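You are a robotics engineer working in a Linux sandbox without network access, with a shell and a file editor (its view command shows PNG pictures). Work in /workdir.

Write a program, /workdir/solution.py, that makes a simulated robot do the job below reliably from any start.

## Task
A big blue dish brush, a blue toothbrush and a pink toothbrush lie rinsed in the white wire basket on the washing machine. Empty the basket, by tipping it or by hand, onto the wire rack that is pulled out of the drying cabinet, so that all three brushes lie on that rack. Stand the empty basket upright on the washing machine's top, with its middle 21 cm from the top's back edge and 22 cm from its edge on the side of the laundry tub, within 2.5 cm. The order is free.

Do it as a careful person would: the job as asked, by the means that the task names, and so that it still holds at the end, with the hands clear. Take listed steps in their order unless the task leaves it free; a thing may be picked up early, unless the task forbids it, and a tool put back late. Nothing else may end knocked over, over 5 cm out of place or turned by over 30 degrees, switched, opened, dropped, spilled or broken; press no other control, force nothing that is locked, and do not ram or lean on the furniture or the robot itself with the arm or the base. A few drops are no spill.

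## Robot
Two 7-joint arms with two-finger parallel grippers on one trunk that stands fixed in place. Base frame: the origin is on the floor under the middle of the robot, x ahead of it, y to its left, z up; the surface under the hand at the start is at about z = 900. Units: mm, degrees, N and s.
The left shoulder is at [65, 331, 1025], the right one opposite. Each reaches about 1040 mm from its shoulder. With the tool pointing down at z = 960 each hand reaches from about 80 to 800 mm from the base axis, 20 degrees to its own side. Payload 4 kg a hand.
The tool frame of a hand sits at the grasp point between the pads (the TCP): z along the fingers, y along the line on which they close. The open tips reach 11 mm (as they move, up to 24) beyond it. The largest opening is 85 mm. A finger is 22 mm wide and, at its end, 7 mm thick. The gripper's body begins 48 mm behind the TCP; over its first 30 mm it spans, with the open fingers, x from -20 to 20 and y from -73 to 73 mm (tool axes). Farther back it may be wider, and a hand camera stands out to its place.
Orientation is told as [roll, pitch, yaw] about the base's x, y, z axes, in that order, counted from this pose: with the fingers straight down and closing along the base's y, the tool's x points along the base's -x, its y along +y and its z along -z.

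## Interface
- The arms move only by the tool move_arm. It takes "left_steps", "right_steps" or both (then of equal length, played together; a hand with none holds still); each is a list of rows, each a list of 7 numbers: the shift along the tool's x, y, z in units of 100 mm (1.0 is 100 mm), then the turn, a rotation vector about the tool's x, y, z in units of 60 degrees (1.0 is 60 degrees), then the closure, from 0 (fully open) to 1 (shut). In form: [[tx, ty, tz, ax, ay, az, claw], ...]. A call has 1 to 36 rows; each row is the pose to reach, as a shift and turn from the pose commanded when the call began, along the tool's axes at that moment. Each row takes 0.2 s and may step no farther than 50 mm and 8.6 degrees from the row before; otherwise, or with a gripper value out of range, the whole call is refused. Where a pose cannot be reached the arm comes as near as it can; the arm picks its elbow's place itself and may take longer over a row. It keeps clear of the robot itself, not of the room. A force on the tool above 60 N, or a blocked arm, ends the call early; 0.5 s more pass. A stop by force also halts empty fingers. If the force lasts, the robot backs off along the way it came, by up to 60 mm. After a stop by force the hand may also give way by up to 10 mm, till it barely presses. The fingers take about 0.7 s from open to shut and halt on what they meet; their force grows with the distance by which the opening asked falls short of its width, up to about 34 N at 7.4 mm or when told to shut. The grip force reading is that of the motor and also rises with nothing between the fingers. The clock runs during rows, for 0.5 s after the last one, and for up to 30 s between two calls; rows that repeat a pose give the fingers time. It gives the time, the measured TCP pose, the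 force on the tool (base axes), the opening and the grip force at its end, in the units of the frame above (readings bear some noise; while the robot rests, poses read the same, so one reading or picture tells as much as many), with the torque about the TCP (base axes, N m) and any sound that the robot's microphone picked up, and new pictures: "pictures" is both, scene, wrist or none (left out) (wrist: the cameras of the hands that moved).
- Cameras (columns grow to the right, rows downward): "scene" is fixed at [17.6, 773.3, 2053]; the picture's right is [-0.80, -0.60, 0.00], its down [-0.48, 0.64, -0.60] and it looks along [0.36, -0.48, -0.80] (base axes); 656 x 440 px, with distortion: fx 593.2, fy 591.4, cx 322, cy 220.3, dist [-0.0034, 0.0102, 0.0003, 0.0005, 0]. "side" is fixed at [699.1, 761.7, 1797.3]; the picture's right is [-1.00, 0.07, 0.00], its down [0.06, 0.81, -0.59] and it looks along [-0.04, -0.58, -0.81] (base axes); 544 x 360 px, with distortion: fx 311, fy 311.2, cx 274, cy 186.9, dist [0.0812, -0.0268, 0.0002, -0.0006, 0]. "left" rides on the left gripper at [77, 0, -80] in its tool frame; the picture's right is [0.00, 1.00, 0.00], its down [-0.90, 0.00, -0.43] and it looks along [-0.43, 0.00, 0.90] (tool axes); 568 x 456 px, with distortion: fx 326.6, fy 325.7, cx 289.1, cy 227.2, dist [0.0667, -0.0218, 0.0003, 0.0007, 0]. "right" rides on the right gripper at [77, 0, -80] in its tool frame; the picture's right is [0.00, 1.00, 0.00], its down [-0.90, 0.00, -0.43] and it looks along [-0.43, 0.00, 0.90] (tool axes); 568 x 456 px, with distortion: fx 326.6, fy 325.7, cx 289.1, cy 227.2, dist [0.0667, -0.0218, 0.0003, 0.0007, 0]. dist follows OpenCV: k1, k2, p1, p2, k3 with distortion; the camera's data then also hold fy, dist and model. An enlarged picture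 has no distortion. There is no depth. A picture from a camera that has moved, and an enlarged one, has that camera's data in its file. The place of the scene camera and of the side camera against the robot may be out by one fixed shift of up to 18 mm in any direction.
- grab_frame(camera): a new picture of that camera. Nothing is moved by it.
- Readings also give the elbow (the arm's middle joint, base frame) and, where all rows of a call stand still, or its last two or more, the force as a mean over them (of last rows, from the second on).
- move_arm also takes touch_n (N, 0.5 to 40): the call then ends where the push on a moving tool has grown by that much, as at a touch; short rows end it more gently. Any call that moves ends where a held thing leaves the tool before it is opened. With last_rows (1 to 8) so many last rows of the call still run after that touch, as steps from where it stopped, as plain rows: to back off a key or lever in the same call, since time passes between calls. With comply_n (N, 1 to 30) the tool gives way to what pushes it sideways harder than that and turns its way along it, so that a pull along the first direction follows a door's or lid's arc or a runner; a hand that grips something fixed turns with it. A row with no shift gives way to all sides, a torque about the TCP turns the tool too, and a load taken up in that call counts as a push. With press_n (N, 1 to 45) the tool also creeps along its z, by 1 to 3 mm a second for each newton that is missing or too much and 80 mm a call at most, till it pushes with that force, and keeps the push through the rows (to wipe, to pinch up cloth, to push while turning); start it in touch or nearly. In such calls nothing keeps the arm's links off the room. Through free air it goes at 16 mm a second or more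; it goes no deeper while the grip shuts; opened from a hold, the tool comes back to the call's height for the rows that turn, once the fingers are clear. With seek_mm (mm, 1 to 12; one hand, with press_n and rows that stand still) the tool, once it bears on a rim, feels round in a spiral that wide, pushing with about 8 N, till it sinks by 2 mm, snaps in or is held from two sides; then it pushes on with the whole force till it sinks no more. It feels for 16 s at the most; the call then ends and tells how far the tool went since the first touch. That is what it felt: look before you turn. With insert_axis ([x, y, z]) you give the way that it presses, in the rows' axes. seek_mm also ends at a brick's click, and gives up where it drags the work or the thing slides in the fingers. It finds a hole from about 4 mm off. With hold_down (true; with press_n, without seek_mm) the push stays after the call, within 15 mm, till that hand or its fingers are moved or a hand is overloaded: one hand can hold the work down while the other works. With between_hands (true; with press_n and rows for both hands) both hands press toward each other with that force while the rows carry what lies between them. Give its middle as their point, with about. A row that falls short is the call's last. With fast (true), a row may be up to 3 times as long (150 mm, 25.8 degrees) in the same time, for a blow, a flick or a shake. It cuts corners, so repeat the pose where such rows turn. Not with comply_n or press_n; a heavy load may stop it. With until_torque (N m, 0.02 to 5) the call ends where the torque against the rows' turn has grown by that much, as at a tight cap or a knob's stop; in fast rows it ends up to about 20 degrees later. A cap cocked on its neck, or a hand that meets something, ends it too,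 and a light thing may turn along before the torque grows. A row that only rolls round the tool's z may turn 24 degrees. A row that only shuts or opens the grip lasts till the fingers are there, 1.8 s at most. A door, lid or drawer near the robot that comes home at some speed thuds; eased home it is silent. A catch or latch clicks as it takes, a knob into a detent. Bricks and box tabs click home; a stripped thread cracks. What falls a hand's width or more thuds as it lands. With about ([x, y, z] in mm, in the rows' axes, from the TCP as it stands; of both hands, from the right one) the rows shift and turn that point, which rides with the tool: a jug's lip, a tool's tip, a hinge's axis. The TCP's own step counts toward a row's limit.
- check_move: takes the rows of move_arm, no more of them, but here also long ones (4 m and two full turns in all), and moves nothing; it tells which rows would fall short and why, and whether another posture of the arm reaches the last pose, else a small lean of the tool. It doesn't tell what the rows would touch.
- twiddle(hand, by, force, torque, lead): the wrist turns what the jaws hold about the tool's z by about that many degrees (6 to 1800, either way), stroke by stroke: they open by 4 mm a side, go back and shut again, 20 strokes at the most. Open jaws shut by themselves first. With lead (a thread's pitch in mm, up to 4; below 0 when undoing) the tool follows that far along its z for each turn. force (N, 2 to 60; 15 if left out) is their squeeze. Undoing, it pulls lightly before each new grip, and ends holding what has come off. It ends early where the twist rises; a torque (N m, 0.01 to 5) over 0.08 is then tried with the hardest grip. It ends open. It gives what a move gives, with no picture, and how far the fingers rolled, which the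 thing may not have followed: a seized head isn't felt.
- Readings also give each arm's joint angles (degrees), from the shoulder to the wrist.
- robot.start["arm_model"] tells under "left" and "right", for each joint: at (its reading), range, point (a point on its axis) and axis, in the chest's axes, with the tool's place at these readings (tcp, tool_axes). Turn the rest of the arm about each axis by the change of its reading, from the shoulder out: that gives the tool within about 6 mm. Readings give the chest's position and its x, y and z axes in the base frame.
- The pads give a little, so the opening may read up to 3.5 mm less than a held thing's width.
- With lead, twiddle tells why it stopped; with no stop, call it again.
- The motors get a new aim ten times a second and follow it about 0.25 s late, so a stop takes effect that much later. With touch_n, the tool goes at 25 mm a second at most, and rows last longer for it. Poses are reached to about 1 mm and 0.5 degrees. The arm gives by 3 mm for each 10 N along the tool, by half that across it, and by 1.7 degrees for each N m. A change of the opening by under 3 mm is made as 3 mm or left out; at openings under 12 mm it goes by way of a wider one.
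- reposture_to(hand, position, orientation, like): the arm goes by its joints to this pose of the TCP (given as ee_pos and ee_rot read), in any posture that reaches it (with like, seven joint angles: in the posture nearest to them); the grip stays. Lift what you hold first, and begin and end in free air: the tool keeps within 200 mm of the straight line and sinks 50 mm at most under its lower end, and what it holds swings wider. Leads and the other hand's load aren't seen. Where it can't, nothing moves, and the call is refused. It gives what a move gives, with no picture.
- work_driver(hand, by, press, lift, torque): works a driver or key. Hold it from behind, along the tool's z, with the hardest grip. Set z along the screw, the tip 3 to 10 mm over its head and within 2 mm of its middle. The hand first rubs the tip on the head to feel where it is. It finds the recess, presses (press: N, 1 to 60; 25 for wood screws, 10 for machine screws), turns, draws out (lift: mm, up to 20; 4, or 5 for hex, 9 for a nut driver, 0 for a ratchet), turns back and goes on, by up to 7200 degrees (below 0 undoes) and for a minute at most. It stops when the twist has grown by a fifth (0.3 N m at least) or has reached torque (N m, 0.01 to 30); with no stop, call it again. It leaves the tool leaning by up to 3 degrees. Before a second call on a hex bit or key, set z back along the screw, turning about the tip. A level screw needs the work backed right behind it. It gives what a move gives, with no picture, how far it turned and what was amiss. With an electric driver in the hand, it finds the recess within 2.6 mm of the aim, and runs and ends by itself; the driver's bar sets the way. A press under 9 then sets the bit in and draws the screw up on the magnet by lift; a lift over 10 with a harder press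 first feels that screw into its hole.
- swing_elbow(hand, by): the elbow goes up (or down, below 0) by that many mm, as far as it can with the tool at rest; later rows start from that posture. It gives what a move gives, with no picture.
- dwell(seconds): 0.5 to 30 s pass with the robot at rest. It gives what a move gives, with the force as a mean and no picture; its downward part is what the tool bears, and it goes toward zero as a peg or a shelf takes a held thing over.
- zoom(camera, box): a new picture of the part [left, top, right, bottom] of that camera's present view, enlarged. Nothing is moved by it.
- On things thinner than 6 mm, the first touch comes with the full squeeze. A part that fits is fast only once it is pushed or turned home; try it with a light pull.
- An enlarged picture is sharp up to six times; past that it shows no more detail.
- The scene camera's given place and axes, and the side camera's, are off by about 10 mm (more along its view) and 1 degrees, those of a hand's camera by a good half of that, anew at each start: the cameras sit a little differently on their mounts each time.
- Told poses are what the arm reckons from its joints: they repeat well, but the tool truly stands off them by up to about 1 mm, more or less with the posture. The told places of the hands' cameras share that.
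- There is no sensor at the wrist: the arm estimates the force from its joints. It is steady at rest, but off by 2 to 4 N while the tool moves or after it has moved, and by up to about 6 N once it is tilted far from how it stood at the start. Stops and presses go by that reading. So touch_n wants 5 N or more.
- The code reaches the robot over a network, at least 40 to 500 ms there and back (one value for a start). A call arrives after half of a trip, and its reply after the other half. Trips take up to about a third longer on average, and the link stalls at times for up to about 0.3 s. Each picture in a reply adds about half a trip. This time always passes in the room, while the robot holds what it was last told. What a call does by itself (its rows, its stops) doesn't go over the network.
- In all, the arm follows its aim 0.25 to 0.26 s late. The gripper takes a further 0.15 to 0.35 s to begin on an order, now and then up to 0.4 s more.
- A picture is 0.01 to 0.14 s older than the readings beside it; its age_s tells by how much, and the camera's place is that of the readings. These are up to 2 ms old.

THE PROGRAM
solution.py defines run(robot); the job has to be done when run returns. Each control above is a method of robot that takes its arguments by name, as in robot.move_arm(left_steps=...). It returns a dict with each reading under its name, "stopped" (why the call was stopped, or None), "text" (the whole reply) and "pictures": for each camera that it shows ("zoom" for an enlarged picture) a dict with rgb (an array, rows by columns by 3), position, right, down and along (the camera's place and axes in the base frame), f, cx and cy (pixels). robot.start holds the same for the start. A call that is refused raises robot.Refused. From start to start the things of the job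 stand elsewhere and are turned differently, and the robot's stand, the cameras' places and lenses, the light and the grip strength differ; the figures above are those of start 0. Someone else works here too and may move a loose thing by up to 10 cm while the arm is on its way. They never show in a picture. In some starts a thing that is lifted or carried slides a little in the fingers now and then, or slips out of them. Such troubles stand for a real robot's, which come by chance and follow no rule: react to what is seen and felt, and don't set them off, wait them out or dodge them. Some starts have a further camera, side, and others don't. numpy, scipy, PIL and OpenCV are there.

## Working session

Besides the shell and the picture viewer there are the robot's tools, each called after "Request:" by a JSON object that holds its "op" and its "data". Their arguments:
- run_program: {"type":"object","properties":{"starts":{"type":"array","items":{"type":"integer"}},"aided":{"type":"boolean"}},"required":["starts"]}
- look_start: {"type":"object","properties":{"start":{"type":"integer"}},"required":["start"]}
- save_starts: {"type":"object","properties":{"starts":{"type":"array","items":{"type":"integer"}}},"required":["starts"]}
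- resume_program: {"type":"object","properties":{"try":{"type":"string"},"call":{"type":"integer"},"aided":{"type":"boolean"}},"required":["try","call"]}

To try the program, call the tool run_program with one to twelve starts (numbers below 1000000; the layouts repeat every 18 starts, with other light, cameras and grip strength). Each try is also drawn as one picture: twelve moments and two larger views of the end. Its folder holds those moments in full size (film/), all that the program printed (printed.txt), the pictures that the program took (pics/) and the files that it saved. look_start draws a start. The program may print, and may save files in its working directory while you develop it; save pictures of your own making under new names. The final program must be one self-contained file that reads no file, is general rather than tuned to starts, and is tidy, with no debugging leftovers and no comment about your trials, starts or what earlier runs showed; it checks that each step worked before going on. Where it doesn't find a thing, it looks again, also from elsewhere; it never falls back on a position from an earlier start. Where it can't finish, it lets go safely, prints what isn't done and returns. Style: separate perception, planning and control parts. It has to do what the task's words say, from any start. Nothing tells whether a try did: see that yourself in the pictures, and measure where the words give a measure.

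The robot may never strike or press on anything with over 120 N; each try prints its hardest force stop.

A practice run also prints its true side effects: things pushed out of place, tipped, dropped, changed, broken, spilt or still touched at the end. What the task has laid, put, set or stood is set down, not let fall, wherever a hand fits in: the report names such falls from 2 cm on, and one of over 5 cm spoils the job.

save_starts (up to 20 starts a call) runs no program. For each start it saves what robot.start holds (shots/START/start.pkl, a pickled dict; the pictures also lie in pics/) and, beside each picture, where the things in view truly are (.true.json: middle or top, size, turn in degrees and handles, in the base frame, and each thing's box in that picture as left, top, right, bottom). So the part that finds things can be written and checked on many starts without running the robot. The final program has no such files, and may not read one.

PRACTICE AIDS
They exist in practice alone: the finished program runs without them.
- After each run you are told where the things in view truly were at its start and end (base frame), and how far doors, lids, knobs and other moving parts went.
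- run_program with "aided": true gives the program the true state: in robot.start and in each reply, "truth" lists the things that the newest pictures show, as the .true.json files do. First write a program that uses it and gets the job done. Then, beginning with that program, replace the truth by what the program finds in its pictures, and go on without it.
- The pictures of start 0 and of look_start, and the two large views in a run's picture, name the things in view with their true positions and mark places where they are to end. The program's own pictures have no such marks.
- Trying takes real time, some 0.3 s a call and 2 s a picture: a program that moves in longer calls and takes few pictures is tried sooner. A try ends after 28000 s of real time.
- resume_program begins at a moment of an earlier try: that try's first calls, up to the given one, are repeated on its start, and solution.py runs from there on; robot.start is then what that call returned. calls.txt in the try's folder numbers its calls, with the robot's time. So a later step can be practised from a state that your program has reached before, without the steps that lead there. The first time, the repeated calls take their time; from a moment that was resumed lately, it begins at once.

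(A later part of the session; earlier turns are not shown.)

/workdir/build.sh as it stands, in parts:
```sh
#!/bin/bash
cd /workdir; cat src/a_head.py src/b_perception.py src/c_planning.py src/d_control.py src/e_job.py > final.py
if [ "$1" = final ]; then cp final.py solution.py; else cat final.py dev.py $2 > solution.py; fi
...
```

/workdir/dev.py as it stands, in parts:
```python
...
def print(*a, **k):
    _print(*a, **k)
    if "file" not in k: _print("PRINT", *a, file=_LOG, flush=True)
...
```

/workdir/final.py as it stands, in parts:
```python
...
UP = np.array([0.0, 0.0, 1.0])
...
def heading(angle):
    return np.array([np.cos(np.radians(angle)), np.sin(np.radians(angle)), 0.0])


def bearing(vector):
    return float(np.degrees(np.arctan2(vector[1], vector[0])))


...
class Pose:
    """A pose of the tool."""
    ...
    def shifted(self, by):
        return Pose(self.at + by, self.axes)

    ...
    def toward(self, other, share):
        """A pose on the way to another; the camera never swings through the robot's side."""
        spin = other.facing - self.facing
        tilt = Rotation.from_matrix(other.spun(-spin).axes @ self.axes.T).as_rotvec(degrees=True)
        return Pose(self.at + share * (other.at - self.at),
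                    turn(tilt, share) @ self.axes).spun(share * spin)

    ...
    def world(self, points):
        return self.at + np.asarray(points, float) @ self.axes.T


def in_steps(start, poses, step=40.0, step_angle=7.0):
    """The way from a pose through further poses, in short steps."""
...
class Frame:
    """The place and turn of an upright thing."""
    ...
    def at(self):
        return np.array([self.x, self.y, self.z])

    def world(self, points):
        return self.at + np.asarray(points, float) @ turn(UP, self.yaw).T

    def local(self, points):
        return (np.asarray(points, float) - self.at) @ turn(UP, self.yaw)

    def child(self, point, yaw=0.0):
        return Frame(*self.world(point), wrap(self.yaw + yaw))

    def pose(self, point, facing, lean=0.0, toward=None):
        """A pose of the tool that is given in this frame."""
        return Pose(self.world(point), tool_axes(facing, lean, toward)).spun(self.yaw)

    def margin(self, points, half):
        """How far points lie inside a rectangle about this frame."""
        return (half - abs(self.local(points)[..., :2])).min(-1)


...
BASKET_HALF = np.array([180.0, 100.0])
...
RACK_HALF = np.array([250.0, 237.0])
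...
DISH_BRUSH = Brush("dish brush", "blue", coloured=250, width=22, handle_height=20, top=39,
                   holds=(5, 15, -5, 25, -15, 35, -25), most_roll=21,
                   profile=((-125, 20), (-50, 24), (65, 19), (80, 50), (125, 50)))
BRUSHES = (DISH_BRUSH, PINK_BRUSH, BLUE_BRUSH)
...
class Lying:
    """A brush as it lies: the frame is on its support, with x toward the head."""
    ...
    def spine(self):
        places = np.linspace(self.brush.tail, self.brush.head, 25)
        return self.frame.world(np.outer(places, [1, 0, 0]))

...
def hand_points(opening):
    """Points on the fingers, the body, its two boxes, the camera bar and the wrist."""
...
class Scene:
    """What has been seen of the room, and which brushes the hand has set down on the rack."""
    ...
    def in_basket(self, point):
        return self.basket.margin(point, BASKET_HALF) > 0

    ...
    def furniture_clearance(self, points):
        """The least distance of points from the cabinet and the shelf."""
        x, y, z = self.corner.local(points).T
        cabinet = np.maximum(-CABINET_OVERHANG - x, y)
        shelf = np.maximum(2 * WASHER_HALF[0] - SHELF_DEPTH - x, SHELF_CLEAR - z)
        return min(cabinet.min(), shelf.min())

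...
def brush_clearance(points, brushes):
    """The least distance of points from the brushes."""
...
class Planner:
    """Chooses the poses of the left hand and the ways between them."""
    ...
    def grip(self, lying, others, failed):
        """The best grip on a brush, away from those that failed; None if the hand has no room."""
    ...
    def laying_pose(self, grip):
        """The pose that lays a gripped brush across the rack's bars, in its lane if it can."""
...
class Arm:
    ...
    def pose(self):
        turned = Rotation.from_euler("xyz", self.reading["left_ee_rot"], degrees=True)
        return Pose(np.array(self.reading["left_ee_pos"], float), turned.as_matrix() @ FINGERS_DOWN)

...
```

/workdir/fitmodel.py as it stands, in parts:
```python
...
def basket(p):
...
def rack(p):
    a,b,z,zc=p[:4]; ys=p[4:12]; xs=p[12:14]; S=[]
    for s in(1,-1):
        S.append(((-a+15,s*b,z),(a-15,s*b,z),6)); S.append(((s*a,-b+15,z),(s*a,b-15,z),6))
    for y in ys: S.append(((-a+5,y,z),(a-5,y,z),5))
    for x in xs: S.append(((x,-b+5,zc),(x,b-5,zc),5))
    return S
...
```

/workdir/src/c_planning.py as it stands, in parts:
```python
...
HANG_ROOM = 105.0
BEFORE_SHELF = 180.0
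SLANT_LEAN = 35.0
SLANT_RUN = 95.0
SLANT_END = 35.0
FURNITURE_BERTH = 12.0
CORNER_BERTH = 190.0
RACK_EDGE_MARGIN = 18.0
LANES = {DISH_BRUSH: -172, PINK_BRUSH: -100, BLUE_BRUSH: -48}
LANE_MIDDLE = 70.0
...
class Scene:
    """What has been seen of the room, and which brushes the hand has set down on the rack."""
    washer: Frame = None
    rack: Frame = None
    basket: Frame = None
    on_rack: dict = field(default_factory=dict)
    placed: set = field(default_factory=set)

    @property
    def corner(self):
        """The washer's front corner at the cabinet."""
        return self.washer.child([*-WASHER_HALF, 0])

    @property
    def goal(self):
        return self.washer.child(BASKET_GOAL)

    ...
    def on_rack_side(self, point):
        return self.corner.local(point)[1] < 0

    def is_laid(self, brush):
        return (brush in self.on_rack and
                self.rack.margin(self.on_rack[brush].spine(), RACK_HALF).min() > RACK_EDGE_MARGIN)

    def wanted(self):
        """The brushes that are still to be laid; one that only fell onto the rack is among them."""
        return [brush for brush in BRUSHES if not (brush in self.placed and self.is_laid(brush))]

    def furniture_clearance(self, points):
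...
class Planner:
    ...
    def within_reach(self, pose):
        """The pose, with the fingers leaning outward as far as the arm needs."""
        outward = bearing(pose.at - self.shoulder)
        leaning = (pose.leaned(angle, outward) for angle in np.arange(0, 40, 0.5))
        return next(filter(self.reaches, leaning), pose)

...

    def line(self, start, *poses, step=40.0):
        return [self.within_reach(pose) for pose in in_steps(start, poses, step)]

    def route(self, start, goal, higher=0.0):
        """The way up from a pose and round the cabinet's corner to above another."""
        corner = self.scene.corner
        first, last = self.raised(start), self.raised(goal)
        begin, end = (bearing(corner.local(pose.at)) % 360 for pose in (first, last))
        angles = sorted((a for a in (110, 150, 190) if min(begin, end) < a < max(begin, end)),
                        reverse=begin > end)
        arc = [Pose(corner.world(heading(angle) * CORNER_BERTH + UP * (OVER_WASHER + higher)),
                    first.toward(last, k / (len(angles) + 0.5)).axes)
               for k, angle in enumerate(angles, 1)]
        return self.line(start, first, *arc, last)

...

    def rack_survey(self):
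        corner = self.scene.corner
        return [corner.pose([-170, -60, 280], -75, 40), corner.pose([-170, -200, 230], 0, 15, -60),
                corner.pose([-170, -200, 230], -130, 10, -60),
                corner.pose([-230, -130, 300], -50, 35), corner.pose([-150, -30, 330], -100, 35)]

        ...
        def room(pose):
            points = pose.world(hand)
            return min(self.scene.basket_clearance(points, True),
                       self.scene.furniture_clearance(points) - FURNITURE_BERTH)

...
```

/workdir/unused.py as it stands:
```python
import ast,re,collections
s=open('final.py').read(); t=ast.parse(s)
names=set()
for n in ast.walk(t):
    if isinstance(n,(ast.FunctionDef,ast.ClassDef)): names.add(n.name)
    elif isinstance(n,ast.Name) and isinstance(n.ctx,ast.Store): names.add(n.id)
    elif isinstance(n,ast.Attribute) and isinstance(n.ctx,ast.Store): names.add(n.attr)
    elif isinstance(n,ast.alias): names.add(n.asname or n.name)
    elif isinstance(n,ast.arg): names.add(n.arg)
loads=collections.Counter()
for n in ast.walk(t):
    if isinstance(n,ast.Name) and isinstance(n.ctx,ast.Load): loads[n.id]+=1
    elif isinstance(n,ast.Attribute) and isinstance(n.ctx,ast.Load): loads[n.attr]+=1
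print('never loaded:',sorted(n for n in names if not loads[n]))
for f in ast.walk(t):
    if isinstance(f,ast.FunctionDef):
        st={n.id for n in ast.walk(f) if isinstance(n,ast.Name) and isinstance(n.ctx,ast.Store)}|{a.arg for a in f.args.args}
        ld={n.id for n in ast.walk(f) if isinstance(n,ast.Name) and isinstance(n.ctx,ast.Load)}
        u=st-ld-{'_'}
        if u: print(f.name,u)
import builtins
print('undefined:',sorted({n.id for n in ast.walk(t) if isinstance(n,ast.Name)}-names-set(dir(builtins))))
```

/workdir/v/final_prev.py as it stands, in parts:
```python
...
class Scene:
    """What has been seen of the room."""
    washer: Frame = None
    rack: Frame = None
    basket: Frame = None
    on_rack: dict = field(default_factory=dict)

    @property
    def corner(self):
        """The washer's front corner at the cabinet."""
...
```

```bash
cd /workdir && cat src/d_control.py src/e_job.py
```

```text
# ======================================================================================
# Control
# ======================================================================================

ROWS_PER_CALL = 36
TURN_PER_CALL = 165.0
ELBOW_DRIFT = 20.0
TOUCH_FORCE = 6.0
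TOUCH_WINDOW = 8.0
EMPTY_OPENING = 1.5


class Trouble(Exception):
    """A step didn't work; the text tells what was seen or felt."""


class Missing(Exception):
    """Something that the job needs was looked for from several places and not found."""


class Arm:
    """Moves the left hand and checks that it did as told."""

    def __init__(self, robot):
        self.robot, self.reading = robot, robot.start
        self.closure, self.holds, self.loose_opening = 0.0, False, FULL_OPENING

    @property
    def shoulder(self):
        start = self.robot.start
        point = start["arm_model"]["left"]["point"][1]
        return np.array(start["chest position"]) + np.array(point) @ np.array(start["chest axes"])

    @property
    def pose(self):
        turned = Rotation.from_euler("xyz", self.reading["left_ee_rot"], degrees=True)
        return Pose(np.array(self.reading["left_ee_pos"], float), turned.as_matrix() @ FINGERS_DOWN)

    @property
    def opening(self):
        return self.reading["left_width"]

    def picture(self):
        return self.robot.grab_frame(camera="left")["pictures"]["left"]

    def reposture(self, hand, pose, joints):
        turned = Rotation.from_matrix(pose.axes @ FINGERS_DOWN).as_euler("xyz", degrees=True)
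        self.reading = self.robot.reposture_to(hand=hand, position=pose.at.tolist(),
                                               orientation=turned.tolist(), like=joints)
        if np.linalg.norm(self.reading[f"{hand}_ee_pos"] - pose.at) > 20:
            raise Trouble(f"the {hand} arm didn't take up its posture: {self.reading['stopped']}")

    def restore_posture(self):
        """Bring the elbow back over the arm's line if it has wandered off to a side."""
        if abs(self.reading["left_joint angles"][2]) > ELBOW_DRIFT:
            outward = bearing(self.pose.at - self.shoulder)
            joints = [-outward, 15, 0, 80, 0, 60, outward - self.pose.facing]
            self.reposture("left", self.pose, joints)

    def _row(self, pose):
        now = self.pose
        turned = Rotation.from_matrix(now.axes.T @ pose.axes).as_rotvec(degrees=True)
        return np.r_[(pose.at - now.at) @ now.axes / 100, turned / 60, self.closure].tolist()

    def _play(self, poses, **options):
        """Go through the poses; True if the hand stopped early."""
        while poses:
            poses = in_steps(self.pose, poses, 45, 7.8)
            part = list(takewhile(lambda pose: self.pose.gap(pose)[1] < TURN_PER_CALL,
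                                  poses[:ROWS_PER_CALL]))
            poses = poses[len(part):]
            self.reading = self.robot.move_arm(left_steps=list(map(self._row, part)), **options)
            stopped = self.reading["stopped"] or ""
            if self.holds and (self.opening < EMPTY_OPENING or "left the tool" in stopped):
                self.release()
                raise Trouble("what the hand held has left the fingers")
            if stopped:
                return True
            distance, angle = self.pose.gap(part[-1])
            if distance > 12 or angle > 5:
                raise Trouble(f"the hand fell short by {distance:.0f} mm and {angle:.0f} degrees")
        return False

    def move(self, poses, opening=None):
        """Go through free air."""
        if opening is not None:
            self.closure = 1 - opening / FULL_OPENING
        if self._play(poses):
            raise Trouble(f"the hand was stopped: {self.reading['stopped']}")

    def feel(self, poses):
        """Go slowly through poses that sink; True if the hand met something.

        A stop counts as a touch only if it repeats, since the force reading wavers.
        """
        stop = None
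        while poses and self._play(poses, touch_n=TOUCH_FORCE):
            height = self.pose.at[2]
            if stop is not None and stop - height < 3:
                return True
            stop = height
            poses = in_steps(self.pose, [pose for pose in poses if pose.at[2] < height], 1.5)
        return False

    def touch_down(self, pose, window=TOUCH_WINDOW):
        """Lower the hand till it touches at about this pose; gives the height it ends above it."""
        near, beyond = pose.shifted(UP * window), pose.shifted(-UP * TOUCH_WINDOW)
        if self.pose.at[2] < near.at[2] or not self.feel(in_steps(self.pose, [near])):
            self._play(in_steps(self.pose, [beyond], 1.2), touch_n=TOUCH_FORCE)
        return self.pose.at[2] - pose.at[2]

    def set_fingers(self, opening):
        self.closure, self.holds = 1 - opening / FULL_OPENING, False
        self.reading = self.robot.move_arm(left_steps=[[0.0] * 6 + [self.closure]])

    def grasp(self, least, most, name):
        """Shut the fingers on a thing whose width lies between two bounds, or open them again."""
        self.loose_opening = self.opening
        self.set_fingers(0)
        width = self.opening
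        if not least < width < most:
            self.release()
            raise Trouble(f"the fingers shut to {width:.0f} mm at the {name}")
        self.holds = True

    def release(self):
        """Open the fingers as wide as they were before the grasp."""
        self.set_fingers(self.loose_opening)

    def set_down(self, pose):
        """Lower what is held till it bears at about this pose, and let go."""
        self.touch_down(pose)
        self.release()


# ======================================================================================
# The job
# ======================================================================================

BRUSH_TRIES = 14
BASKET_TRIES = 6
ROUNDS = 3
GOAL_TOLERANCE = 8.0
HOVER = 55.0
LIGHT_PRESS = 1.0
BASKET_OPENING = 42.0
BASKET_LIFT = 14.0
SEARCH_BORDER = 130.0


class Job:
    """The steps of the job, each with its check."""

    def __init__(self, robot):
        self.arm, self.scene = Arm(robot), Scene()
        self.plan = Planner(self.scene, self.arm.shoulder)
        self.troubles = (Trouble, robot.Refused)
        self.offset = NO_OFFSET
        self.taken_from = None
        self.failed = []
        self.basket_stood = False

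    # Looking

    def look(self, pose=None):
        """A view from where the hand is, or from a pose with the fingers wide open."""
        if pose is not None:
            self.let_go()
            self.arm.move(self.plan.route(self.arm.pose, pose), FULL_OPENING)
            if not self.scene.on_rack_side(pose.at):
                self.arm.restore_posture()
        return View(self.arm.picture(), self.arm.opening, self.offset)

    def survey(self):
        """Make room, find the furniture, and measure on the rack how the camera sits."""
        self.arm.reposture("right", PARK_POSE, PARK_JOINTS)
        scene = self.scene
        for pose in SURVEY_POSES:
            self.arm.reposture("left", pose, SURVEY_JOINTS)
            first = self.look()
            washer = find_outline([first], WASHER, WORK_AREA, 200, np.arange(-12, 13),
                                  0.1, 0.6, True)
            if washer:
                break
        else:
            raise Missing("the washing machine was not found")
        scene.washer, views = washer.frame, []
        for pose in self.plan.rack_survey():
            views.append(self.look(pose))
            rack = len(views) >= 3 and find_outline(views, RACK, scene.washer.child(RACK_NEAR),
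                                                    120, np.arange(-6, 7), 3, 0.7, True)
            if rack:
                break
        else:
            raise Missing("the rack was not found")
        scene.rack, self.offset, first.offset = rack.frame, rack.offset, rack.offset
        scene.washer = refine([first], WASHER, scene.washer, 0.1).frame

    def measure_washer(self):
        """Fit the washer's edges anew, from near enough to set the basket by them."""
        views = []
        for pose in self.plan.washer_overviews():
            views.append(self.look(pose))
            fit = len(views) >= 2 and find_outline(views, WASHER, self.scene.washer, 30,
                                                   np.arange(-2, 3), 0.1, 0.65)
            if fit:
                self.scene.washer = fit.frame
                return
        raise Trouble("the edges of the washing machine were not found")

    def track_basket(self, view, around, span, turns):
        """Look for the basket within a span and so many degrees of a frame; True if it shows."""
        fit = find_outline([view], BASKET, replace(around, z=self.scene.washer.z), span,
                           np.arange(-turns, turns + 1, 2), 3, 0.6)
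        if fit:
            self.scene.basket = replace(fit.frame, z=self.scene.washer.z)
        return fit is not None

    def find_basket(self):
        """Find the basket where it stands now; gives a view down into it."""
        scene = self.scene
        for pose in ([None] if scene.basket else []) + self.plan.washer_overviews():
            if pose is None or self.track_basket(self.look(pose), scene.washer, 260, 90):
                for _ in range(2):
                    before = scene.basket
                    view = self.look(self.plan.view_over(before.at))
                    if not self.track_basket(view, before, 130, 24):
                        break
                    if scene.basket_is_at(before, 35):
                        return view
        raise Missing("the basket was not found")

    def brushes_on_washer(self, view):
        """The brushes that a view shows in the basket or beside it."""
        scene = self.scene
        floor, found = scene.washer.child(UP * BASKET_FLOOR), {}
        for brush, lying in find_brushes(view, floor, WASHER_HALF + SEARCH_BORDER).items():
            if scene.in_basket(lying.frame.at):
                found[brush] = lying
            elif scene.washer.margin(lying.frame.at, WASHER_HALF) > 0:
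                found[brush] = Lying(brush, replace(lying.frame, z=scene.washer.z))
        return found

    def check_rack(self, expected):
        """See which brushes lie on the rack, looking on till the expected ones are found."""
        scene, found = self.scene, {}
        for pose in self.plan.rack_overviews():
            seen = find_brushes(self.look(pose), scene.rack, RACK_HALF + SEARCH_BORDER)
            found = {brush: lying for brush, lying in seen.items()
                     if scene.rack.margin(lying.frame.at, RACK_HALF) > -60} | found
            if all(brush in found for brush in expected):
                break
        scene.on_rack = found

    def find_loose_brushes(self, wanted):
        """The brushes in the first view from above that shows a wanted one."""
        found = self.brushes_on_washer(self.find_basket())
        if found.keys() & wanted:
            return found
        self.check_rack(BRUSHES)
        if self.scene.on_rack.keys() & wanted:
            return self.scene.on_rack
        for pose in self.plan.washer_overviews():
            found = self.brushes_on_washer(self.look(pose))
            places = [found[brush].frame.at for brush in wanted if brush in found]
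            if places:
                return found | self.brushes_on_washer(self.look(self.plan.view_over(places[0])))
        return {}

    # The brushes

    def come_down(self, plan, opening):
        """Lower the hand to just over a brush, looking on the way; gives the plan corrected."""
        arm, lying, name = self.arm, plan.lying, plan.lying.brush.name
        arm.move(self.plan.route(arm.pose, plan.pose), opening)
        for height in (arm.pose.at[2] - plan.pose.at[2] - 60, HOVER):
            if arm.feel(self.plan.line(arm.pose, plan.pose.shifted(UP * max(height, HOVER)))):
                self.failed.append(plan.pose)
                raise Trouble(f"the hand met something on its way down to the {name}")
            error = sideways_error(self.look(), lying)
            if error is None:
                raise Trouble(f"the {name} is no longer where it was seen")
        frame = lying.frame.child([0, error, 0])
        pose = plan.pose.shifted(frame.at - lying.frame.at)
        self.failed.append(pose)
        arm.move([pose.shifted(UP * (HOVER - 10))])
        return replace(plan, lying=Lying(lying.brush, frame), pose=pose)

    def draw_off_wall(self, drag):
        """Draw a brush toward the basket's middle, from behind or bearing lightly on its back."""
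        arm = self.arm
        drag = self.come_down(drag, 0)
        on_its_back = arm.touch_down(drag.pose, drag.lying.brush.top + 4) > 3
        start = arm.pose.shifted(UP * (-LIGHT_PRESS if on_its_back else 2))
        arm.move(in_steps(arm.pose, [start] + [pose.shifted(start.at) for pose in drag.path], 5, 2))

    def take(self, grip):
        """Shut the fingers on a brush; gives the grip as it was made."""
        grip = self.come_down(grip, grip.opening)
        arm, pose, name = self.arm, grip.pose, grip.lying.brush.name
        above = arm.touch_down(pose)
        if above > 4:
            raise Trouble(f"the fingers touched {above:.0f} mm too high at the {name}")
        arm.move([arm.pose.shifted(-UP * LIGHT_PRESS)])
        arm.grasp(0.35 * grip.lying.brush.width, 1.5 * grip.lying.brush.width, name)
        self.failed.clear()
        self.taken_from = pose
        return grip

    def move_brush(self, grip):
        """Take a brush to the rack and see how it lies there, also if it slipped out above it."""
        arm, scene, brush = self.arm, self.scene, grip.lying.brush
        scene.on_rack.pop(brush, None)
        place = self.plan.laying_pose(self.take(grip))
        scene.placed.discard(brush)
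        try:
            arm.move(self.plan.carry_route(arm.pose, place))
            arm.set_down(place)
            scene.placed.add(brush)
        finally:
            if scene.on_rack_side(arm.pose.at):
                self.check_rack([brush, *scene.on_rack])

    def move_brushes(self):
        """Bring the brushes to the rack, choosing each step from a new look."""
        scene = self.scene
        for _ in range(BRUSH_TRIES):
            wanted = scene.wanted()
            if not wanted:
                return
            try:
                brushes = self.find_loose_brushes(wanted)
                if scene.wanted() != wanted:
                    continue
                step = self.plan.next_step(brushes, wanted, self.failed)
                if isinstance(step, Grip):
                    self.move_brush(step)
                elif isinstance(step, Drag):
                    self.draw_off_wall(step)
                elif (all(brush in scene.on_rack for brush in wanted)
                      or scene.basket_is_at(scene.working_place, 25)):
                    print("No further brush was found in the hand's reach.")
                    return
                else:
                    self.find_basket()
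                    self.carry_basket(scene.working_place)
            except self.troubles as trouble:
                print(f"Trying again: {trouble}.")
                self.recover()

    # The basket

    def carry_basket(self, place):
        """Take the basket by its rim, lift it just off the top and set it down at a place."""
        arm, scene = self.arm, self.scene
        seen = scene.basket
        pose = self.plan.basket_grip(seen)
        arm.move(self.plan.route(arm.pose, pose), BASKET_OPENING)
        arm.move(self.plan.line(arm.pose, pose.shifted(UP * 60)))
        if not self.track_basket(self.look(), seen, 130, 24):
            raise Trouble("the basket didn't show from above its rim")
        if not scene.basket_is_at(seen, 8) or abs(scene.basket.yaw - seen.yaw) > 4:
            raise Trouble("the basket is no longer where it was seen")
        if arm.feel(self.plan.line(arm.pose, pose)):
            raise Trouble("the hand met something on its way down to the rim")
        arm.grasp(EMPTY_OPENING, 14, "basket's rim")
        self.taken_from = None
        goal, lift = self.plan.basket_grip(place), UP * BASKET_LIFT
        arm.move(in_steps(arm.pose, [pose.shifted(lift)], 7)
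                 + in_steps(pose.shifted(lift), [goal.shifted(lift)], 15, 4))
        arm.set_down(goal)
        scene.basket = place

    def stand_basket(self):
        """Move the basket till it is seen to stand at its goal."""
        scene, measured = self.scene, False
        for tries_left in range(BASKET_TRIES, -1, -1):
            try:
                if not measured:
                    self.measure_washer()
                    measured = True
                self.find_basket()
                self.basket_stood = scene.basket_is_at(scene.goal, GOAL_TOLERANCE)
                if self.basket_stood or not tries_left:
                    return
                self.carry_basket(scene.goal)
            except self.troubles as trouble:
                print(f"Trying again: {trouble}.")
                self.recover()

    # Getting clear

    def let_go(self):
        """If the hand still holds a brush, lay it back; if the basket, set it down on the spot."""
        arm = self.arm
        if arm.holds and self.taken_from:
            arm.move(self.plan.route(arm.pose, self.taken_from))
            arm.set_down(self.taken_from)
        elif arm.holds:
            arm.set_down(arm.pose.shifted(-UP * BASKET_LIFT))

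    def recover(self):
        """Bring the hand up empty after a trouble."""
        try:
            self.let_go()
            self.arm.move(self.plan.line(self.arm.pose, self.plan.raised(self.arm.pose)))
        except self.troubles as trouble:
            print(f"Getting clear: {trouble}.")

    def undone(self):
        left = [f"the {brush.name} lies on the rack where it fell" if self.scene.is_laid(brush)
                else f"the {brush.name} is not on the rack" for brush in self.scene.wanted()]
        return left + ([] if self.basket_stood else ["the basket is not at its place"])

    def do(self):
        self.survey()
        for _ in range(ROUNDS):
            self.move_brushes()
            self.stand_basket()
            laid = list(self.scene.on_rack)
            self.check_rack(laid)
            if all(map(self.scene.is_laid, laid)):
                break


def run(robot):
    job = Job(robot)
    try:
        job.do()
    except (Missing, *job.troubles) as trouble:
        print(f"Giving up: {trouble}.")
        if job.scene.washer:
            job.recover()
    undone = job.undone()
    print("Not done: " + "; ".join(undone) + "." if undone else "Done.")
```

```bash
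cd /workdir && cat src/b_perception.py
```

```text
# ======================================================================================
# Perception
# ======================================================================================

NO_OFFSET = np.zeros(6)
SCAN_CELL = 2.5


class View:
    """A picture of the hand camera.

    `offset` is how the camera sits off its told pose: a shift and a turn in its own axes.
    """

    def __init__(self, picture, opening, offset=NO_OFFSET):
        self.rgb = np.asarray(picture["rgb"], np.float32)
        self.offset = offset
        self.told_at = np.array(picture["position"], float)
        left, _, right = np.linalg.svd(np.array([picture[k] for k in ("right", "down", "along")]).T)
        self.told_axes = left @ right
        self.focal = np.array([picture["f"], picture.get("fy", picture["f"])])
        self.centre = np.array([picture["cx"], picture["cy"]])
        self.distortion = np.array(picture.get("dist", np.zeros(5)), float)
        self.shade = np.log(self.rgb.mean(2) + 20)
        dimmest = self.rgb.min(2)
        self.white = self.rgb[dimmest >= np.percentile(dimmest, 70)].mean(0)
        self.whiteness = np.log(np.maximum(dimmest, 0.45 * self.white.min()) + 20)
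        self.free = self._free_of_fingers(opening)

    def _pixels(self, points):
        depth = np.maximum(points[..., 2], 1.0)
        x, y = points[..., 0] / depth, points[..., 1] / depth
        k1, k2, p1, p2, k3 = self.distortion
        r = np.minimum(x * x + y * y, 1.6)
        gain = 1 + r * (k1 + r * (k2 + r * k3))
        bent = np.stack([x * gain + 2 * p1 * x * y + p2 * (r + 2 * x * x),
                         y * gain + 2 * p2 * x * y + p1 * (r + 2 * y * y)], -1)
        return bent * self.focal + self.centre

    def _free_of_fingers(self, opening):
        sin, cos = np.sin(np.radians(CAMERA_TILT)), np.cos(np.radians(CAMERA_TILT))
        axes = np.array([[0, 1, 0], [-cos, 0, -sin], [-sin, 0, cos]]).T
        hidden = np.zeros(self.rgb.shape[:2], np.uint8)
        for part in finger_parts(opening):
            pixels = self._pixels((part - CAMERA_MOUNT) @ axes - self.offset[:3])
            cv2.fillConvexPoly(hidden, cv2.convexHull(pixels.astype(np.int32)), 1)
        hidden = cv2.dilate(hidden, np.ones((21, 21), np.uint8))
        hidden[:4] = hidden[-4:] = hidden[:, :4] = hidden[:, -4:] = 1
        return (1 - hidden).astype(np.float32)

    def project(self, points, offset=None):
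        """The pixels and depths of points."""
        offset = self.offset if offset is None else offset
        seen = ((points - self.told_at) @ self.told_axes - offset[:3]) @ turn(offset[3:], 1)
        return self._pixels(seen), seen[..., 2]

    def rectify(self, images, frame, xs, ys):
        """The images as they would look laid flat on a level plane, indexed [x, y]."""
        grid = np.stack(np.meshgrid(xs, ys, [0.0], indexing="ij"), -1)[:, :, 0]
        pixels, depth = self.project(frame.world(grid))
        pixels[depth < 30] = -10
        pixels = np.clip(pixels, -10, 5000).astype(np.float32)
        return [cv2.remap(image, pixels, None, cv2.INTER_LINEAR) for image in images]

    def colour_mask(self, colour):
        """Where the picture is blue or pink, judged against its own white."""
        balanced = cv2.GaussianBlur(self.rgb * (self.white.mean() / self.white), (0, 0), 0.8)
        red, green, blue = cv2.split(balanced + 8)
        if colour == "blue":
            mask = (blue > 1.4 * red) & (blue > 1.2 * green) & (blue > 50)
        else:
            mask = (red > 1.15 * green) & (blue > 1.02 * green) & (red > 1.04 * blue) & (red > 60)
        return mask.astype(np.float32)


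@dataclass(frozen=True)
class Fit:
    """An outline laid over pictures: `support` is the share of its visible lines found there."""
    frame: Frame
    offset: np.ndarray
    support: float
    visible: float


class LineEvidence:
    """How much each place of a level plane looks like a wire or an edge of some direction."""

    def __init__(self, view, frame, ticks, wires):
        image, free = view.rectify([view.shade if wires else view.whiteness, view.free],
                                   frame, ticks, ticks)
        image = cv2.GaussianBlur(image, (0, 0), 0.8 if wires else 1.2)
        self.wires = wires
        self.free = cv2.erode(free, np.ones((7, 7), np.uint8))
        self.dx, self.dy = np.gradient(image)
        self.dxx, self.dxy = np.gradient(self.dx)
        self.dyy = np.gradient(self.dy, axis=1)

    def along(self, direction):
        nx, ny, _ = heading(direction + 90).astype(np.float32)
        if self.wires:
            across = self.dxx * nx * nx + 2 * self.dxy * nx * ny + self.dyy * ny * ny
            strength = np.maximum(abs(across) - abs(self.dxx + self.dyy - across), 0)
            strength = strength / (strength + 0.008)
        else:
            strength = np.maximum(self.dx * nx + self.dy * ny, 0)
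            strength = strength / (strength + 0.05)
        strength = cv2.dilate(strength * self.free, np.ones((3, 3), np.uint8))
        return (strength - cv2.blur(strength, (13, 13))) * self.free


def scan(views, outline, around, span, turns, count):
    """The likeliest frames of an outline within `span` of a frame, among the given turns."""
    half, steps = int(outline.radius / SCAN_CELL) + 1, int(span / SCAN_CELL)
    ticks = np.arange(-half - steps, half + steps + 1) * SCAN_CELL
    groups = outline.level_groups()
    evidence = {height: [LineEvidence(view, around.child(UP * height), ticks, outline.wires)
                         for view in views] for height, _ in groups}
    scores = np.zeros((len(turns), 2 * steps + 1, 2 * steps + 1), np.float32)
    for score, yaw in zip(scores, turns):
        for (height, direction), lines in groups.items():
            template = np.zeros((2 * half + 1, 2 * half + 1), np.float32)
            for line in lines:
                cells = np.rint(np.array(line) @ turn(UP, yaw).T / SCAN_CELL + half).astype(int)
                cv2.line(template, cells[0, 1::-1].tolist(), cells[1, 1::-1].tolist(), 1.0)
            seen = sum(layer.along(yaw + direction) for layer in evidence[height])
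            slant = np.abs(heading(yaw)).max()
            score += cv2.matchTemplate(seen, template, cv2.TM_CCORR) / slant
    frames = []
    for _ in range(count):
        k, i, j = np.unravel_index(scores.argmax(), scores.shape)
        frames.append(around.child(np.array([i - steps, j - steps, 0]) * SCAN_CELL, turns[k]))
        scores[abs(turns - turns[k]) < 6, max(i - 6, 0):i + 7, max(j - 6, 0):j + 7] = -np.inf
    return frames


class LineMatch:
    """Where the points of an outline show in a view, searched for across each line."""

    def __init__(self, view, outline, frame, offset, reach):
        pixels, depth = view.project(frame.world(outline.points), offset)
        along = view.project(frame.world(outline.points + outline.directions), offset)[0] - pixels
        scale = view.focal[0] / np.maximum(depth, 1)
        length = np.linalg.norm(along, axis=1)
        free = map_coordinates(view.free, pixels[:, ::-1].T, order=0) > 0
        seen = np.flatnonzero(free & (depth > 50) & (length > 0.3 * scale))
        pixels, along = pixels[seen], along[seen] / length[seen, None]
        normal = along[:, ::-1] * [1, -1]
        half = outline.thickness[seen] * scale[seen] / 2
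        shifts = np.arange(-reach, reach + 0.01, 0.5)
        image = view.shade if outline.wires else view.whiteness

        def profile(aside):
            at = pixels[:, None] + normal[:, None] * (shifts + aside[:, None])[..., None]
            at = at + along[:, None] * np.array([-3.0, 0.0, 3.0])[:, None, None, None]
            return map_coordinates(image, [at[..., 1], at[..., 0]], order=1, mode="nearest").mean(0)

        if outline.wires:
            first = profile(0.9 - half) - profile(-0.9 - half)
            second = profile(half - 0.9) - profile(half + 0.9)
            strength = (np.sqrt(np.maximum(first, 0) * np.maximum(second, 0))
                        + 0.15 * (abs(first) + abs(second)))
        else:
            strength = profile(half + 1.2) - profile(half - 1.2)
        best = (strength * (1 - 0.4 * (shifts / reach) ** 2)).argmax(1)
        found = (strength[np.arange(len(seen)), best] > 0.012) & (abs(shifts[best]) < reach)
        self.view, self.visible = view, len(seen)
        self.points, self.normal = outline.points[seen[found]], normal[found]
        self.pixels = pixels[found] + self.normal * shifts[best[found], None]

    def errors(self, frame, offset):
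        pixels = self.view.project(frame.world(self.points), offset)[0]
        return ((pixels - self.pixels) * self.normal).sum(1)


def refine(views, outline, frame, height_doubt, calibrate=False):
    """Fit an outline's frame to the views and, if asked, the camera's offset along with it."""
    state = np.r_[frame.x, frame.y, frame.z, frame.yaw, views[0].offset]
    prior = np.r_[state[:4], NO_OFFSET]
    doubt = np.array([100, 100, height_doubt, 30, 6, 6, 6, 0.7, 0.7, 0.7])
    free = 10 if calibrate else 4

    def errors(values):
        return np.concatenate([m.errors(Frame(*values[:4]), values[4:]) for m in matches])

    for reach in (16, 12, 9, 6, 4, 4, 3) if calibrate else (8, 6, 4, 3):
        matches = [LineMatch(view, outline, Frame(*state[:4]), state[4:], reach) for view in views]
        for _ in range(3):
            now = errors(state)
            slope = np.column_stack([(errors(state + 0.01 * step) - now) / 0.01
                                     for step in np.eye(10)[:free]])
            weight = 0.1 / (1 + (now / (0.25 * reach)) ** 2)
            system = slope.T @ (slope * weight[:, None]) + np.diag(doubt[:free] ** -2.0)
            pull = slope.T @ (weight * now) + ((state - prior) / doubt ** 2)[:free]
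            state[:free] -= np.linalg.solve(system, pull)
    matches = [LineMatch(view, outline, Frame(*state[:4]), state[4:], 7) for view in views]
    visible = sum(match.visible for match in matches)
    support = (abs(errors(state)) < 2.1).sum() / max(visible, 1)
    return Fit(Frame(*state[:4]), state[4:], support, visible / len(views) / len(outline.points))


def find_outline(views, outline, around, span, turns, height_doubt, least_support, calibrate=False):
    """The best fit of an outline near a frame, or None if the views don't bear it out."""
    fits = [refine(views, outline, frame, height_doubt, calibrate)
            for frame in [around, *scan(views, outline, around, span, turns, 3)]]
    best = max(fits, key=lambda fit: fit.support * fit.visible ** 0.5)
    return best if best.support >= least_support and best.visible > 0.3 else None


def coloured_patches(view, brush, area, half, known):
    """The patches of a brush's colour on a level area that are none of the known brushes.

    Each is given by its points in the area's frame, a millimetre apart.
    """
    xs, ys = (np.arange(-h, h + 1.0) for h in half)
    mask, free = view.rectify([view.colour_mask(brush.colour), view.free],
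                              area.child(UP * brush.handle_height), xs, ys)
    cells = np.argwhere(mask > 0.5)
    points = area.world(np.c_[cells - half, np.zeros(len(cells))])
    for other in known:
        if other.brush.colour == brush.colour:
            mask[tuple(cells[other.distance(points) < 5].T)] = 0
    mask = cv2.morphologyEx((mask > 0.5).astype(np.uint8), cv2.MORPH_CLOSE, disc(11))
    count, labels = cv2.connectedComponents(cv2.morphologyEx(mask, cv2.MORPH_OPEN, disc(5)))
    cut = set(labels[cv2.erode(free, disc(5)) < 0.5])
    patches = [np.argwhere(labels == label) - half for label in range(1, count) if label not in cut]
    return sorted(patches, key=len, reverse=True)


def disc(size):
    return cv2.getStructuringElement(cv2.MORPH_ELLIPSE, (size, size))


def densest_strip(points, width):
    """The middle, direction and length of the straight strip that holds most of the points."""
    def fill(direction):
        across = points @ heading(direction + 90)[:2]
        rows = np.rint(across - across.min()).astype(int)
        counts = np.convolve(np.bincount(rows), np.ones(width))
        return counts.max(), direction, across.min() + counts.argmax() - (width - 1) / 2

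    _, direction, offset = max(fill(direction) for direction in range(0, 180, 3))
    strip = points[abs(points @ heading(direction + 90)[:2] - offset) < width / 2 + 5]
    middle = strip.mean(0)
    axis = np.linalg.eigh(np.cov(strip.T))[1][:, 1]
    first, last = np.percentile((strip - middle) @ axis, [0.5, 99.5])
    return middle + axis * (first + last) / 2, bearing(axis), last - first


def toward_neck(view, frame):
    """A toothbrush's frame, turned to its neck: white, wider than a wire, darker to both sides."""
    def likeness(turned):
        shade, free = view.rectify([view.shade, view.free], turned.child(UP * 6),
                                   np.arange(62.0, 94), np.arange(-7.0, 8))
        across = np.median(shade, 0) - np.log(view.white.mean() + 20)
        middle, flank = across[5:10].mean(), min(across[4], across[10])
        contrast = sum(min(middle - side.mean(), 0.7) for side in (across[:2], across[-2:]))
        return free.mean() * (1.25 * middle + contrast - 1.5 * max(middle - flank, 0))

    return max((frame.child([0, 0, 0], yaw) for yaw in np.r_[-4:5, 176:185]), key=likeness)


def find_brushes(view, area, half):
    """The brushes that lie in full view on a level area."""
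    found = []
    for brush in BRUSHES:
        for points in coloured_patches(view, brush, area, half, found):
            if not 0.4 < len(points) / (brush.coloured * brush.width) < 1.7:
                continue
            middle, direction, length = densest_strip(points, brush.width)
            slender = len(points) <= 1.6 * brush.width * length
            if not (slender and 0.65 < length / brush.coloured < 1.45):
                continue
            frame = area.child([*middle, 0], direction)
            if brush is DISH_BRUSH:
                along, across = ((points - middle) @ turn(UP, direction)[:2, :2]).T
                if (along * (abs(across) > 0.6 * brush.width)).sum() < 0:
                    frame = frame.child([0, 0, 0], 180)
            else:
                frame = toward_neck(view, frame)
            found.append(Lying(brush, frame))
            break
    return {lying.brush: lying for lying in found}


def sideways_error(view, lying):
    """How far to its left a brush lies of where it was taken to be, as far as that shows.

    None if its place is in view and it isn't there.
    """
    brush, slack = lying.brush, 7
    xs = np.arange(-0.4 * brush.coloured, 0.4 * brush.coloured)
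    ys = np.arange(-brush.width / 2 - slack, brush.width / 2 + slack + 0.1, 0.5)
    mask, free = view.rectify([view.colour_mask(brush.colour), view.free],
                              lying.frame.child(UP * brush.handle_height), xs, ys)
    seen = (free * (abs(ys) < brush.width / 2)).sum(1) > 1.2 * brush.width
    if seen.sum() < 12:
        return 0.0
    rows = (mask > 0.5)[seen]
    rows = rows[rows.sum(1) > 0.5 * brush.width]
    if len(rows) < 0.7 * seen.sum():
        return None
    return float(np.median(ys[rows.argmax(1)] + ys[::-1][rows[:, ::-1].argmax(1)]) / 2)
```

```bash
cd /workdir && cp -r src src_bak_$(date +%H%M) && python3 - <<'EOF'
import re
p='src/c_planning.py'; s=open(p).read()
s=s.replace('''SLANT_LEAN = 35.0
SLANT_RUN = 95.0
SLANT_END = 35.0
''','''CARRY_LOW = 48.0
''')
s=s.replace('''    """What has been seen of the room, and which brushes the hand has set down on the rack."""''','''    """What has been seen of the room."""''')
s=s.replace('''    placed: set = field(default_factory=set)
''','')
s=s.replace('''        """The brushes that are still to be laid; one that only fell onto the rack is among them."""
        return [brush for brush in BRUSHES if not (brush in self.placed and self.is_laid(brush))]
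''','''        """The brushes that are still to be laid."""
        return [brush for brush in BRUSHES if not self.is_laid(brush)]
''')
a=s.index('    def route(self, start, goal, higher=0.0):'); b=s.index('    def rack_survey(self):')
s=s[:a]+'''    def round_corner(self, first, last):
        """The way from one pose to another, round the cabinet's corner if that lies between."""
        corner = self.scene.corner
        begin, end = (bearing(corner.local(pose.at)) % 360 for pose in (first, last))
        angles = sorted((a for a in CORNER_ANGLES if min(begin, end) < a < max(begin, end)),
                        reverse=begin > end)
        heights = np.linspace(first.at[2], last.at[2], len(angles)) - corner.z
        arc = [Pose(corner.world(heading(angle) * CORNER_BERTH + UP * height),
                    first.toward(last, k / (len(angles) + 0.5)).axes)
               for k, (angle, height) in enumerate(zip(angles, heights), 1)]
        return self.line(first, *arc, last)

    def route(self, start, goal):
        """The way up from a pose and on to above another."""
        first = self.raised(start)
        return self.line(start, first) + self.round_corner(first, self.raised(goal))

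    def carry_route(self, start, goal):
        """The way with a brush to just over a pose on the rack.

        It clears the basket even if the brush hangs head down, and it keeps low over the rack.
        """
        scene, low = self.scene, UP * CARRY_LOW
        if scene.on_rack_side(start.at):
            return self.line(start, start.shifted(low), goal.shifted(low))
        under_shelf = max(scene.corner.local(start.at)[0] - BEFORE_SHELF, 0)
        raised = self.raised(start)
        high = raised.shifted(UP * HANG_ROOM - heading(scene.washer.yaw) * under_shelf)
        return self.line(start, raised, high) + self.round_corner(high, goal.shifted(low))

'''+s[b:]
s=s.replace('''CORNER_BERTH = 190.0
''','''CORNER_BERTH = 190.0
CORNER_ANGLES = (110, 150, 190)
''')
s=s.replace('''    def line(self, start, *poses, step=40.0):
        return [self.within_reach(pose) for pose in in_steps(start, poses, step)]
''','''    def line(self, start, *poses):
        return [self.within_reach(pose) for pose in in_steps(start, poses)]
''')
open(p,'w').write(s)

p='src/e_job.py'; s=open(p).read()
s=s.replace('''        scene.placed.discard(brush)
''','').replace('''            scene.placed.add(brush)
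''','')
s=s.replace('''        left = [f"the {brush.name} lies on the rack where it fell" if self.scene.is_laid(brush)
                else f"the {brush.name} is not on the rack" for brush in self.scene.wanted()]
''','''        left = [f"the {brush.name} is not on the rack" for brush in self.scene.wanted()]
''')
open(p,'w').write(s)
EOF
grep -n "step=" src/*.py; grep -n "placed\|SLANT\|higher" src/*.py dev.py; cat dev.py; cat x5.py; cat t6.py | head -80; ./build.sh dev; python3 unused.py
```

```text
src/a_head.py:80:def in_steps(start, poses, step=40.0, step_angle=7.0):


# ---- development logging (not part of the final program) ----
import pickle as _pk, time as _tm, traceback as _tb
_LOG = open("dev.txt", "w"); _VIEWS = []
def _say(*a): print(*a, file=_LOG, flush=True)
def _r(v, n=1): return np.round(np.asarray(v, float), n).tolist()
class _Spy:
    def __init__(s, r): s._r = r; s.start = r.start; s.Refused = r.Refused; s.n = 0; s.last = r.start
    def __getattr__(s, name):
        def call(**kw):
            s.n += 1
            try: out = getattr(s._r, name)(**kw)
            except s.Refused as e:
                _say(s.n, name, "REFUSED", e); raise
            if name == "grab_frame":
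                _VIEWS.append(dict(n=s.n, pic=out["pictures"]["left"], width=s.last["left_width"], truth=out.get("truth")))
                _say(s.n, "picture", len(_VIEWS) - 1)
            else:
                s.last = out
                _say(s.n, name[:4], len(kw.get("left_steps", [])), "T" if "touch_n" in kw else "", "t", out["clock"], out["left_ee_pos"], out["left_ee_rot"], "w", out["left_width"], "F", out["left_ft_force"], "q", _r(out["left_joint angles"], 0), (out["stopped"] or "")[:60])
            return out
        return call
def _wrap(owner, name, show):
    get = (lambda: owner[name]) if isinstance(owner, dict) else (lambda: getattr(owner, name))
    f = get()
    def g(*a, **k):
        t = _tm.process_time(); out = f(*a, **k); _say("   ", name, show(out, *a), f"({_tm.process_time() - t:.1f}s)"); return out
    owner.__setitem__(name, g) if isinstance(owner, dict) else setattr(owner, name, g)
_fr = lambda f: f"{_r(f.at)} {f.yaw:.1f}"
_wrap(globals(), "find_outline", lambda o, v, ol, *a: ("B" if ol is BASKET else "R" if ol is RACK else "W") + (" None" if o is None else f" {_fr(o.frame)} s{o.support:.2f} v{o.visible:.2f} {_r(o.offset)}"))
_wrap(globals(), "find_brushes", lambda o, *a: " | ".join(f"{b.name[:4]} {_fr(l.frame)}" for b, l in o.items()))
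_wrap(globals(), "sideways_error", lambda o, *a: o)
_wrap(Planner, "grip", lambda o, *a: o and f"{o.lying.brush.name} {_r(o.pose.at)} z{_r(o.pose.axes[:, 2], 2)} face {o.pose.facing:.0f} merit {o.merit:.1f}")
_wrap(Planner, "drag", lambda o, *a: o and f"{o.lying.brush.name} {_r(o.pose.at)} z{_r(o.pose.axes[:, 2], 2)} way {_r(o.path[-1].at)} z{_r(o.path[-1].axes[:, 2], 2)}")
_wrap(Planner, "laying_pose", lambda o, *a: f"{_r(o.at)} z{_r(o.axes[:, 2], 2)}")
_print = print
def print(*a, **k):
    _print(*a, **k)
    if "file" not in k: _print("PRINT", *a, file=_LOG, flush=True)
_run = run
def run(robot):
    try: _run(_Spy(robot))
    finally: _pk.dump(_VIEWS, open("views.pkl", "wb"))

Arm.shoulder = np.array([65.4, 330.9, 1024.9])
def run(robot):
    robot = _Spy(robot)
    job = Job(robot); sc = job.scene; arm = job.arm
    sc.washer, sc.rack, sc.basket = Frame(775, 350, 850, 0), Frame(420, -235, 901.5, 0), Frame(698, 304, 850, 0)
    arm.closure, arm.holds = 1.0, True
    goal = Pose(np.array([320.5, -155.1, arm.pose.at[2] + 45.5]), arm.pose.spun(-90 - arm.pose.facing).axes); ims = []
    def shot():
        z = robot.zoom(camera="scene", box=[330, 0, 630, 225])["pictures"]["zoom"]["rgb"] if 0 else robot._r.zoom(camera="scene", box=[330, 0, 630, 225])["pictures"]["zoom"]["rgb"]
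        ims.append(np.vstack([cv2.resize(z, (400, 300)), cv2.resize(robot._r.grab_frame(camera="left")["pictures"]["left"]["rgb"], (400, 320))]))
    def about(p, a):
        q = p.leaned(a, -90); pin = np.array([0, 0, 17.]); return q.shifted(p.world(pin) - q.world(pin))
    try:
        arm.move(job.plan.carry_route(arm.pose, goal)); arm.feel(job.plan.line(arm.pose, goal.shifted(UP * 20))); arm.touch_down(goal)
        arm.move([about(goal, a).shifted(UP * (1 + 11 * np.sin(np.radians(a)))) for a in range(5, 56, 5)])
        arm.move(job.plan.line(arm.pose, arm.pose.shifted(UP * 170), goal.shifted(UP * 170)))
        P = lambda y, z: goal.shifted(np.array([0, y, z]))
        arm.move(job.plan.line(arm.pose, P(320, 170), P(320, 35))); arm.move(in_steps(arm.pose, [P(158 + 25, 35)], 10))
        arm.move(job.plan.line(arm.pose, P(260, 35), P(260, 80))); shot()
        arm.move(in_steps(arm.pose, [P(158 + 3, 80)], 10))
        arm.move(job.plan.line(arm.pose, P(220, 80), P(220, 190), P(0, 190)))
        shot(); _say("LAY")
        arm.move(job.plan.carry_route(arm.pose, goal)); shot()
        _say("above", arm.touch_down(goal)); arm.set_fingers(arm.opening + 14)
        arm.move(job.plan.line(arm.pose, goal.shifted(UP * 100)))
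    finally:
        cv2.imwrite("m.png", np.hstack(ims)[:, :, ::-1])
import pickle,time,re
exec(open('src/a_head.py').read()+open('src/b_perception.py').read())
res=[]
def ev(tag,view,area,truth):
    f=find_brushes(view,area,np.array([330,330]))
    for b,l in f.items():
        if b is DISH_BRUSH: continue
        t=truth[b] if isinstance(truth,dict) else truth
        res.append((abs(wrap(l.frame.yaw-t)),tag,b.name,np.log(view.white.mean()+20)))
for s in (1,3,7,9,10,11):
    L=pickle.load(open(f'runs/006_start{s}/log.pkl','rb')); P={l['tag']:l for l in L}
    for k in ('B0','S1'): ev(f'{s}{k}',View(P[k]['pic'],85),Frame(750,300,856,0),0)
for run,last in (('007_start18',20),('010_start18',21),('010_start19',99),('010_start20',18),('010_start21',18),('010_start22',21),('010_start23',99)):
    V=pickle.load(open(f'runs/{run}/views.pkl','rb'))
    for i,v in enumerate(V[:last+1]):
        if v['width']<80 or i<4: continue
        view=View(v['pic'],85); rack=view.told_at[1]<30
        ev(f'{run}:{i}',view,Frame(420,-285,901,0) if rack else Frame(750,300,856,0),-90 if rack else 0)
V=pickle.load(open('runs/010_start21/views.pkl','rb'))
for i in (21,23,26,28,31,36):
    ev(f'21:{i}',View(V[i]['pic'],85),Frame(420,-285,901,0),{PINK_BRUSH:90 if i in(21,23,31) else -90,BLUE_BRUSH:-90})
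res.sort(reverse=True); print(len(res)); [print(r) for r in res[:8]]; print(min(r[3] for r in res),max(r[3] for r in res))
1355 final.py
never loaded: ['_', '__init__', 'run', 'score']
scan {'score'}
undefined: ['trouble']
```

```bash
cd /workdir && cat > t21.py <<'EOF'
exec(open('final.py').read())
rng=np.random.default_rng(0)
worst={}
def note(k,v,info):
    if k not in worst or v<worst[k][0]: worst[k]=(round(float(v),1),info)
rows=[]
for n in range(150):
    w=Frame(775+rng.uniform(-40,40),300+rng.uniform(-60,60),850,rng.uniform(-3,3))
    sc=Scene(w,w.child([-355,-585,51.5]),w.child([rng.uniform(-110,-30),rng.uniform(-80,40),0],rng.uniform(-12,12)))
    pl=Planner(sc,np.array([65.4,330.9,1024.9]))
    b=BRUSHES[n%3]
    ly=Lying(b,sc.basket.child([rng.uniform(-40,40),rng.uniform(-70,70),6],rng.uniform(-10,10)))
    g=pl.grip(ly,[],[])
    if not g: continue
    if b is not DISH_BRUSH: sc.on_rack={DISH_BRUSH:Lying(DISH_BRUSH,sc.rack.child([-172,70,0],-90))}
    place=pl.laying_pose(g)
    route=pl.carry_route(g.pose,place); rows.append(len(route))
    hand=hand_points(b.width); sp=(ly.spine()-g.pose.at)@g.pose.axes
    for p in route:
        H=p.world(hand); S=p.world(sp)
        note('hand furniture',sc.furniture_clearance(H),n); note('brush furniture '+b.name,sc.furniture_clearance(S),n)
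        over=sc.rack.margin(S,RACK_HALF)>-10
        if over.any(): note('brush above rack '+b.name,(S[over,2]-sc.rack.z).min(),n)
        if sc.rack.margin(p.at,RACK_HALF)>0: note('-height over rack',-(p.at[2]-place.at[2]),n)
        note('on brushes',brush_clearance(np.vstack([H,S]),sc.on_rack.values()),n)
        if not sc.in_basket(p.at):
            near=sc.basket.margin(S,BASKET_HALF)>-15
            if near.any(): note('brush above basket',(S[near,2]-850-170).min(),n)
for k,v in worst.items(): print(k,v)
print(np.mean(rows),max(rows))
EOF
python3 t21.py
```

```text
hand furniture (-29.3, 141)
brush furniture dish brush (10.6, 117)
on brushes (30.1, 121)
brush above basket (119.6, 139)
brush above rack dish brush (17.2, 93)
-height over rack (-48.0, 0)
brush furniture blue toothbrush (8.3, 146)
brush above rack blue toothbrush (44.1, 107)
brush furniture pink toothbrush (16.8, 139)
brush above rack pink toothbrush (44.4, 76)
31.453703703703702 34
```

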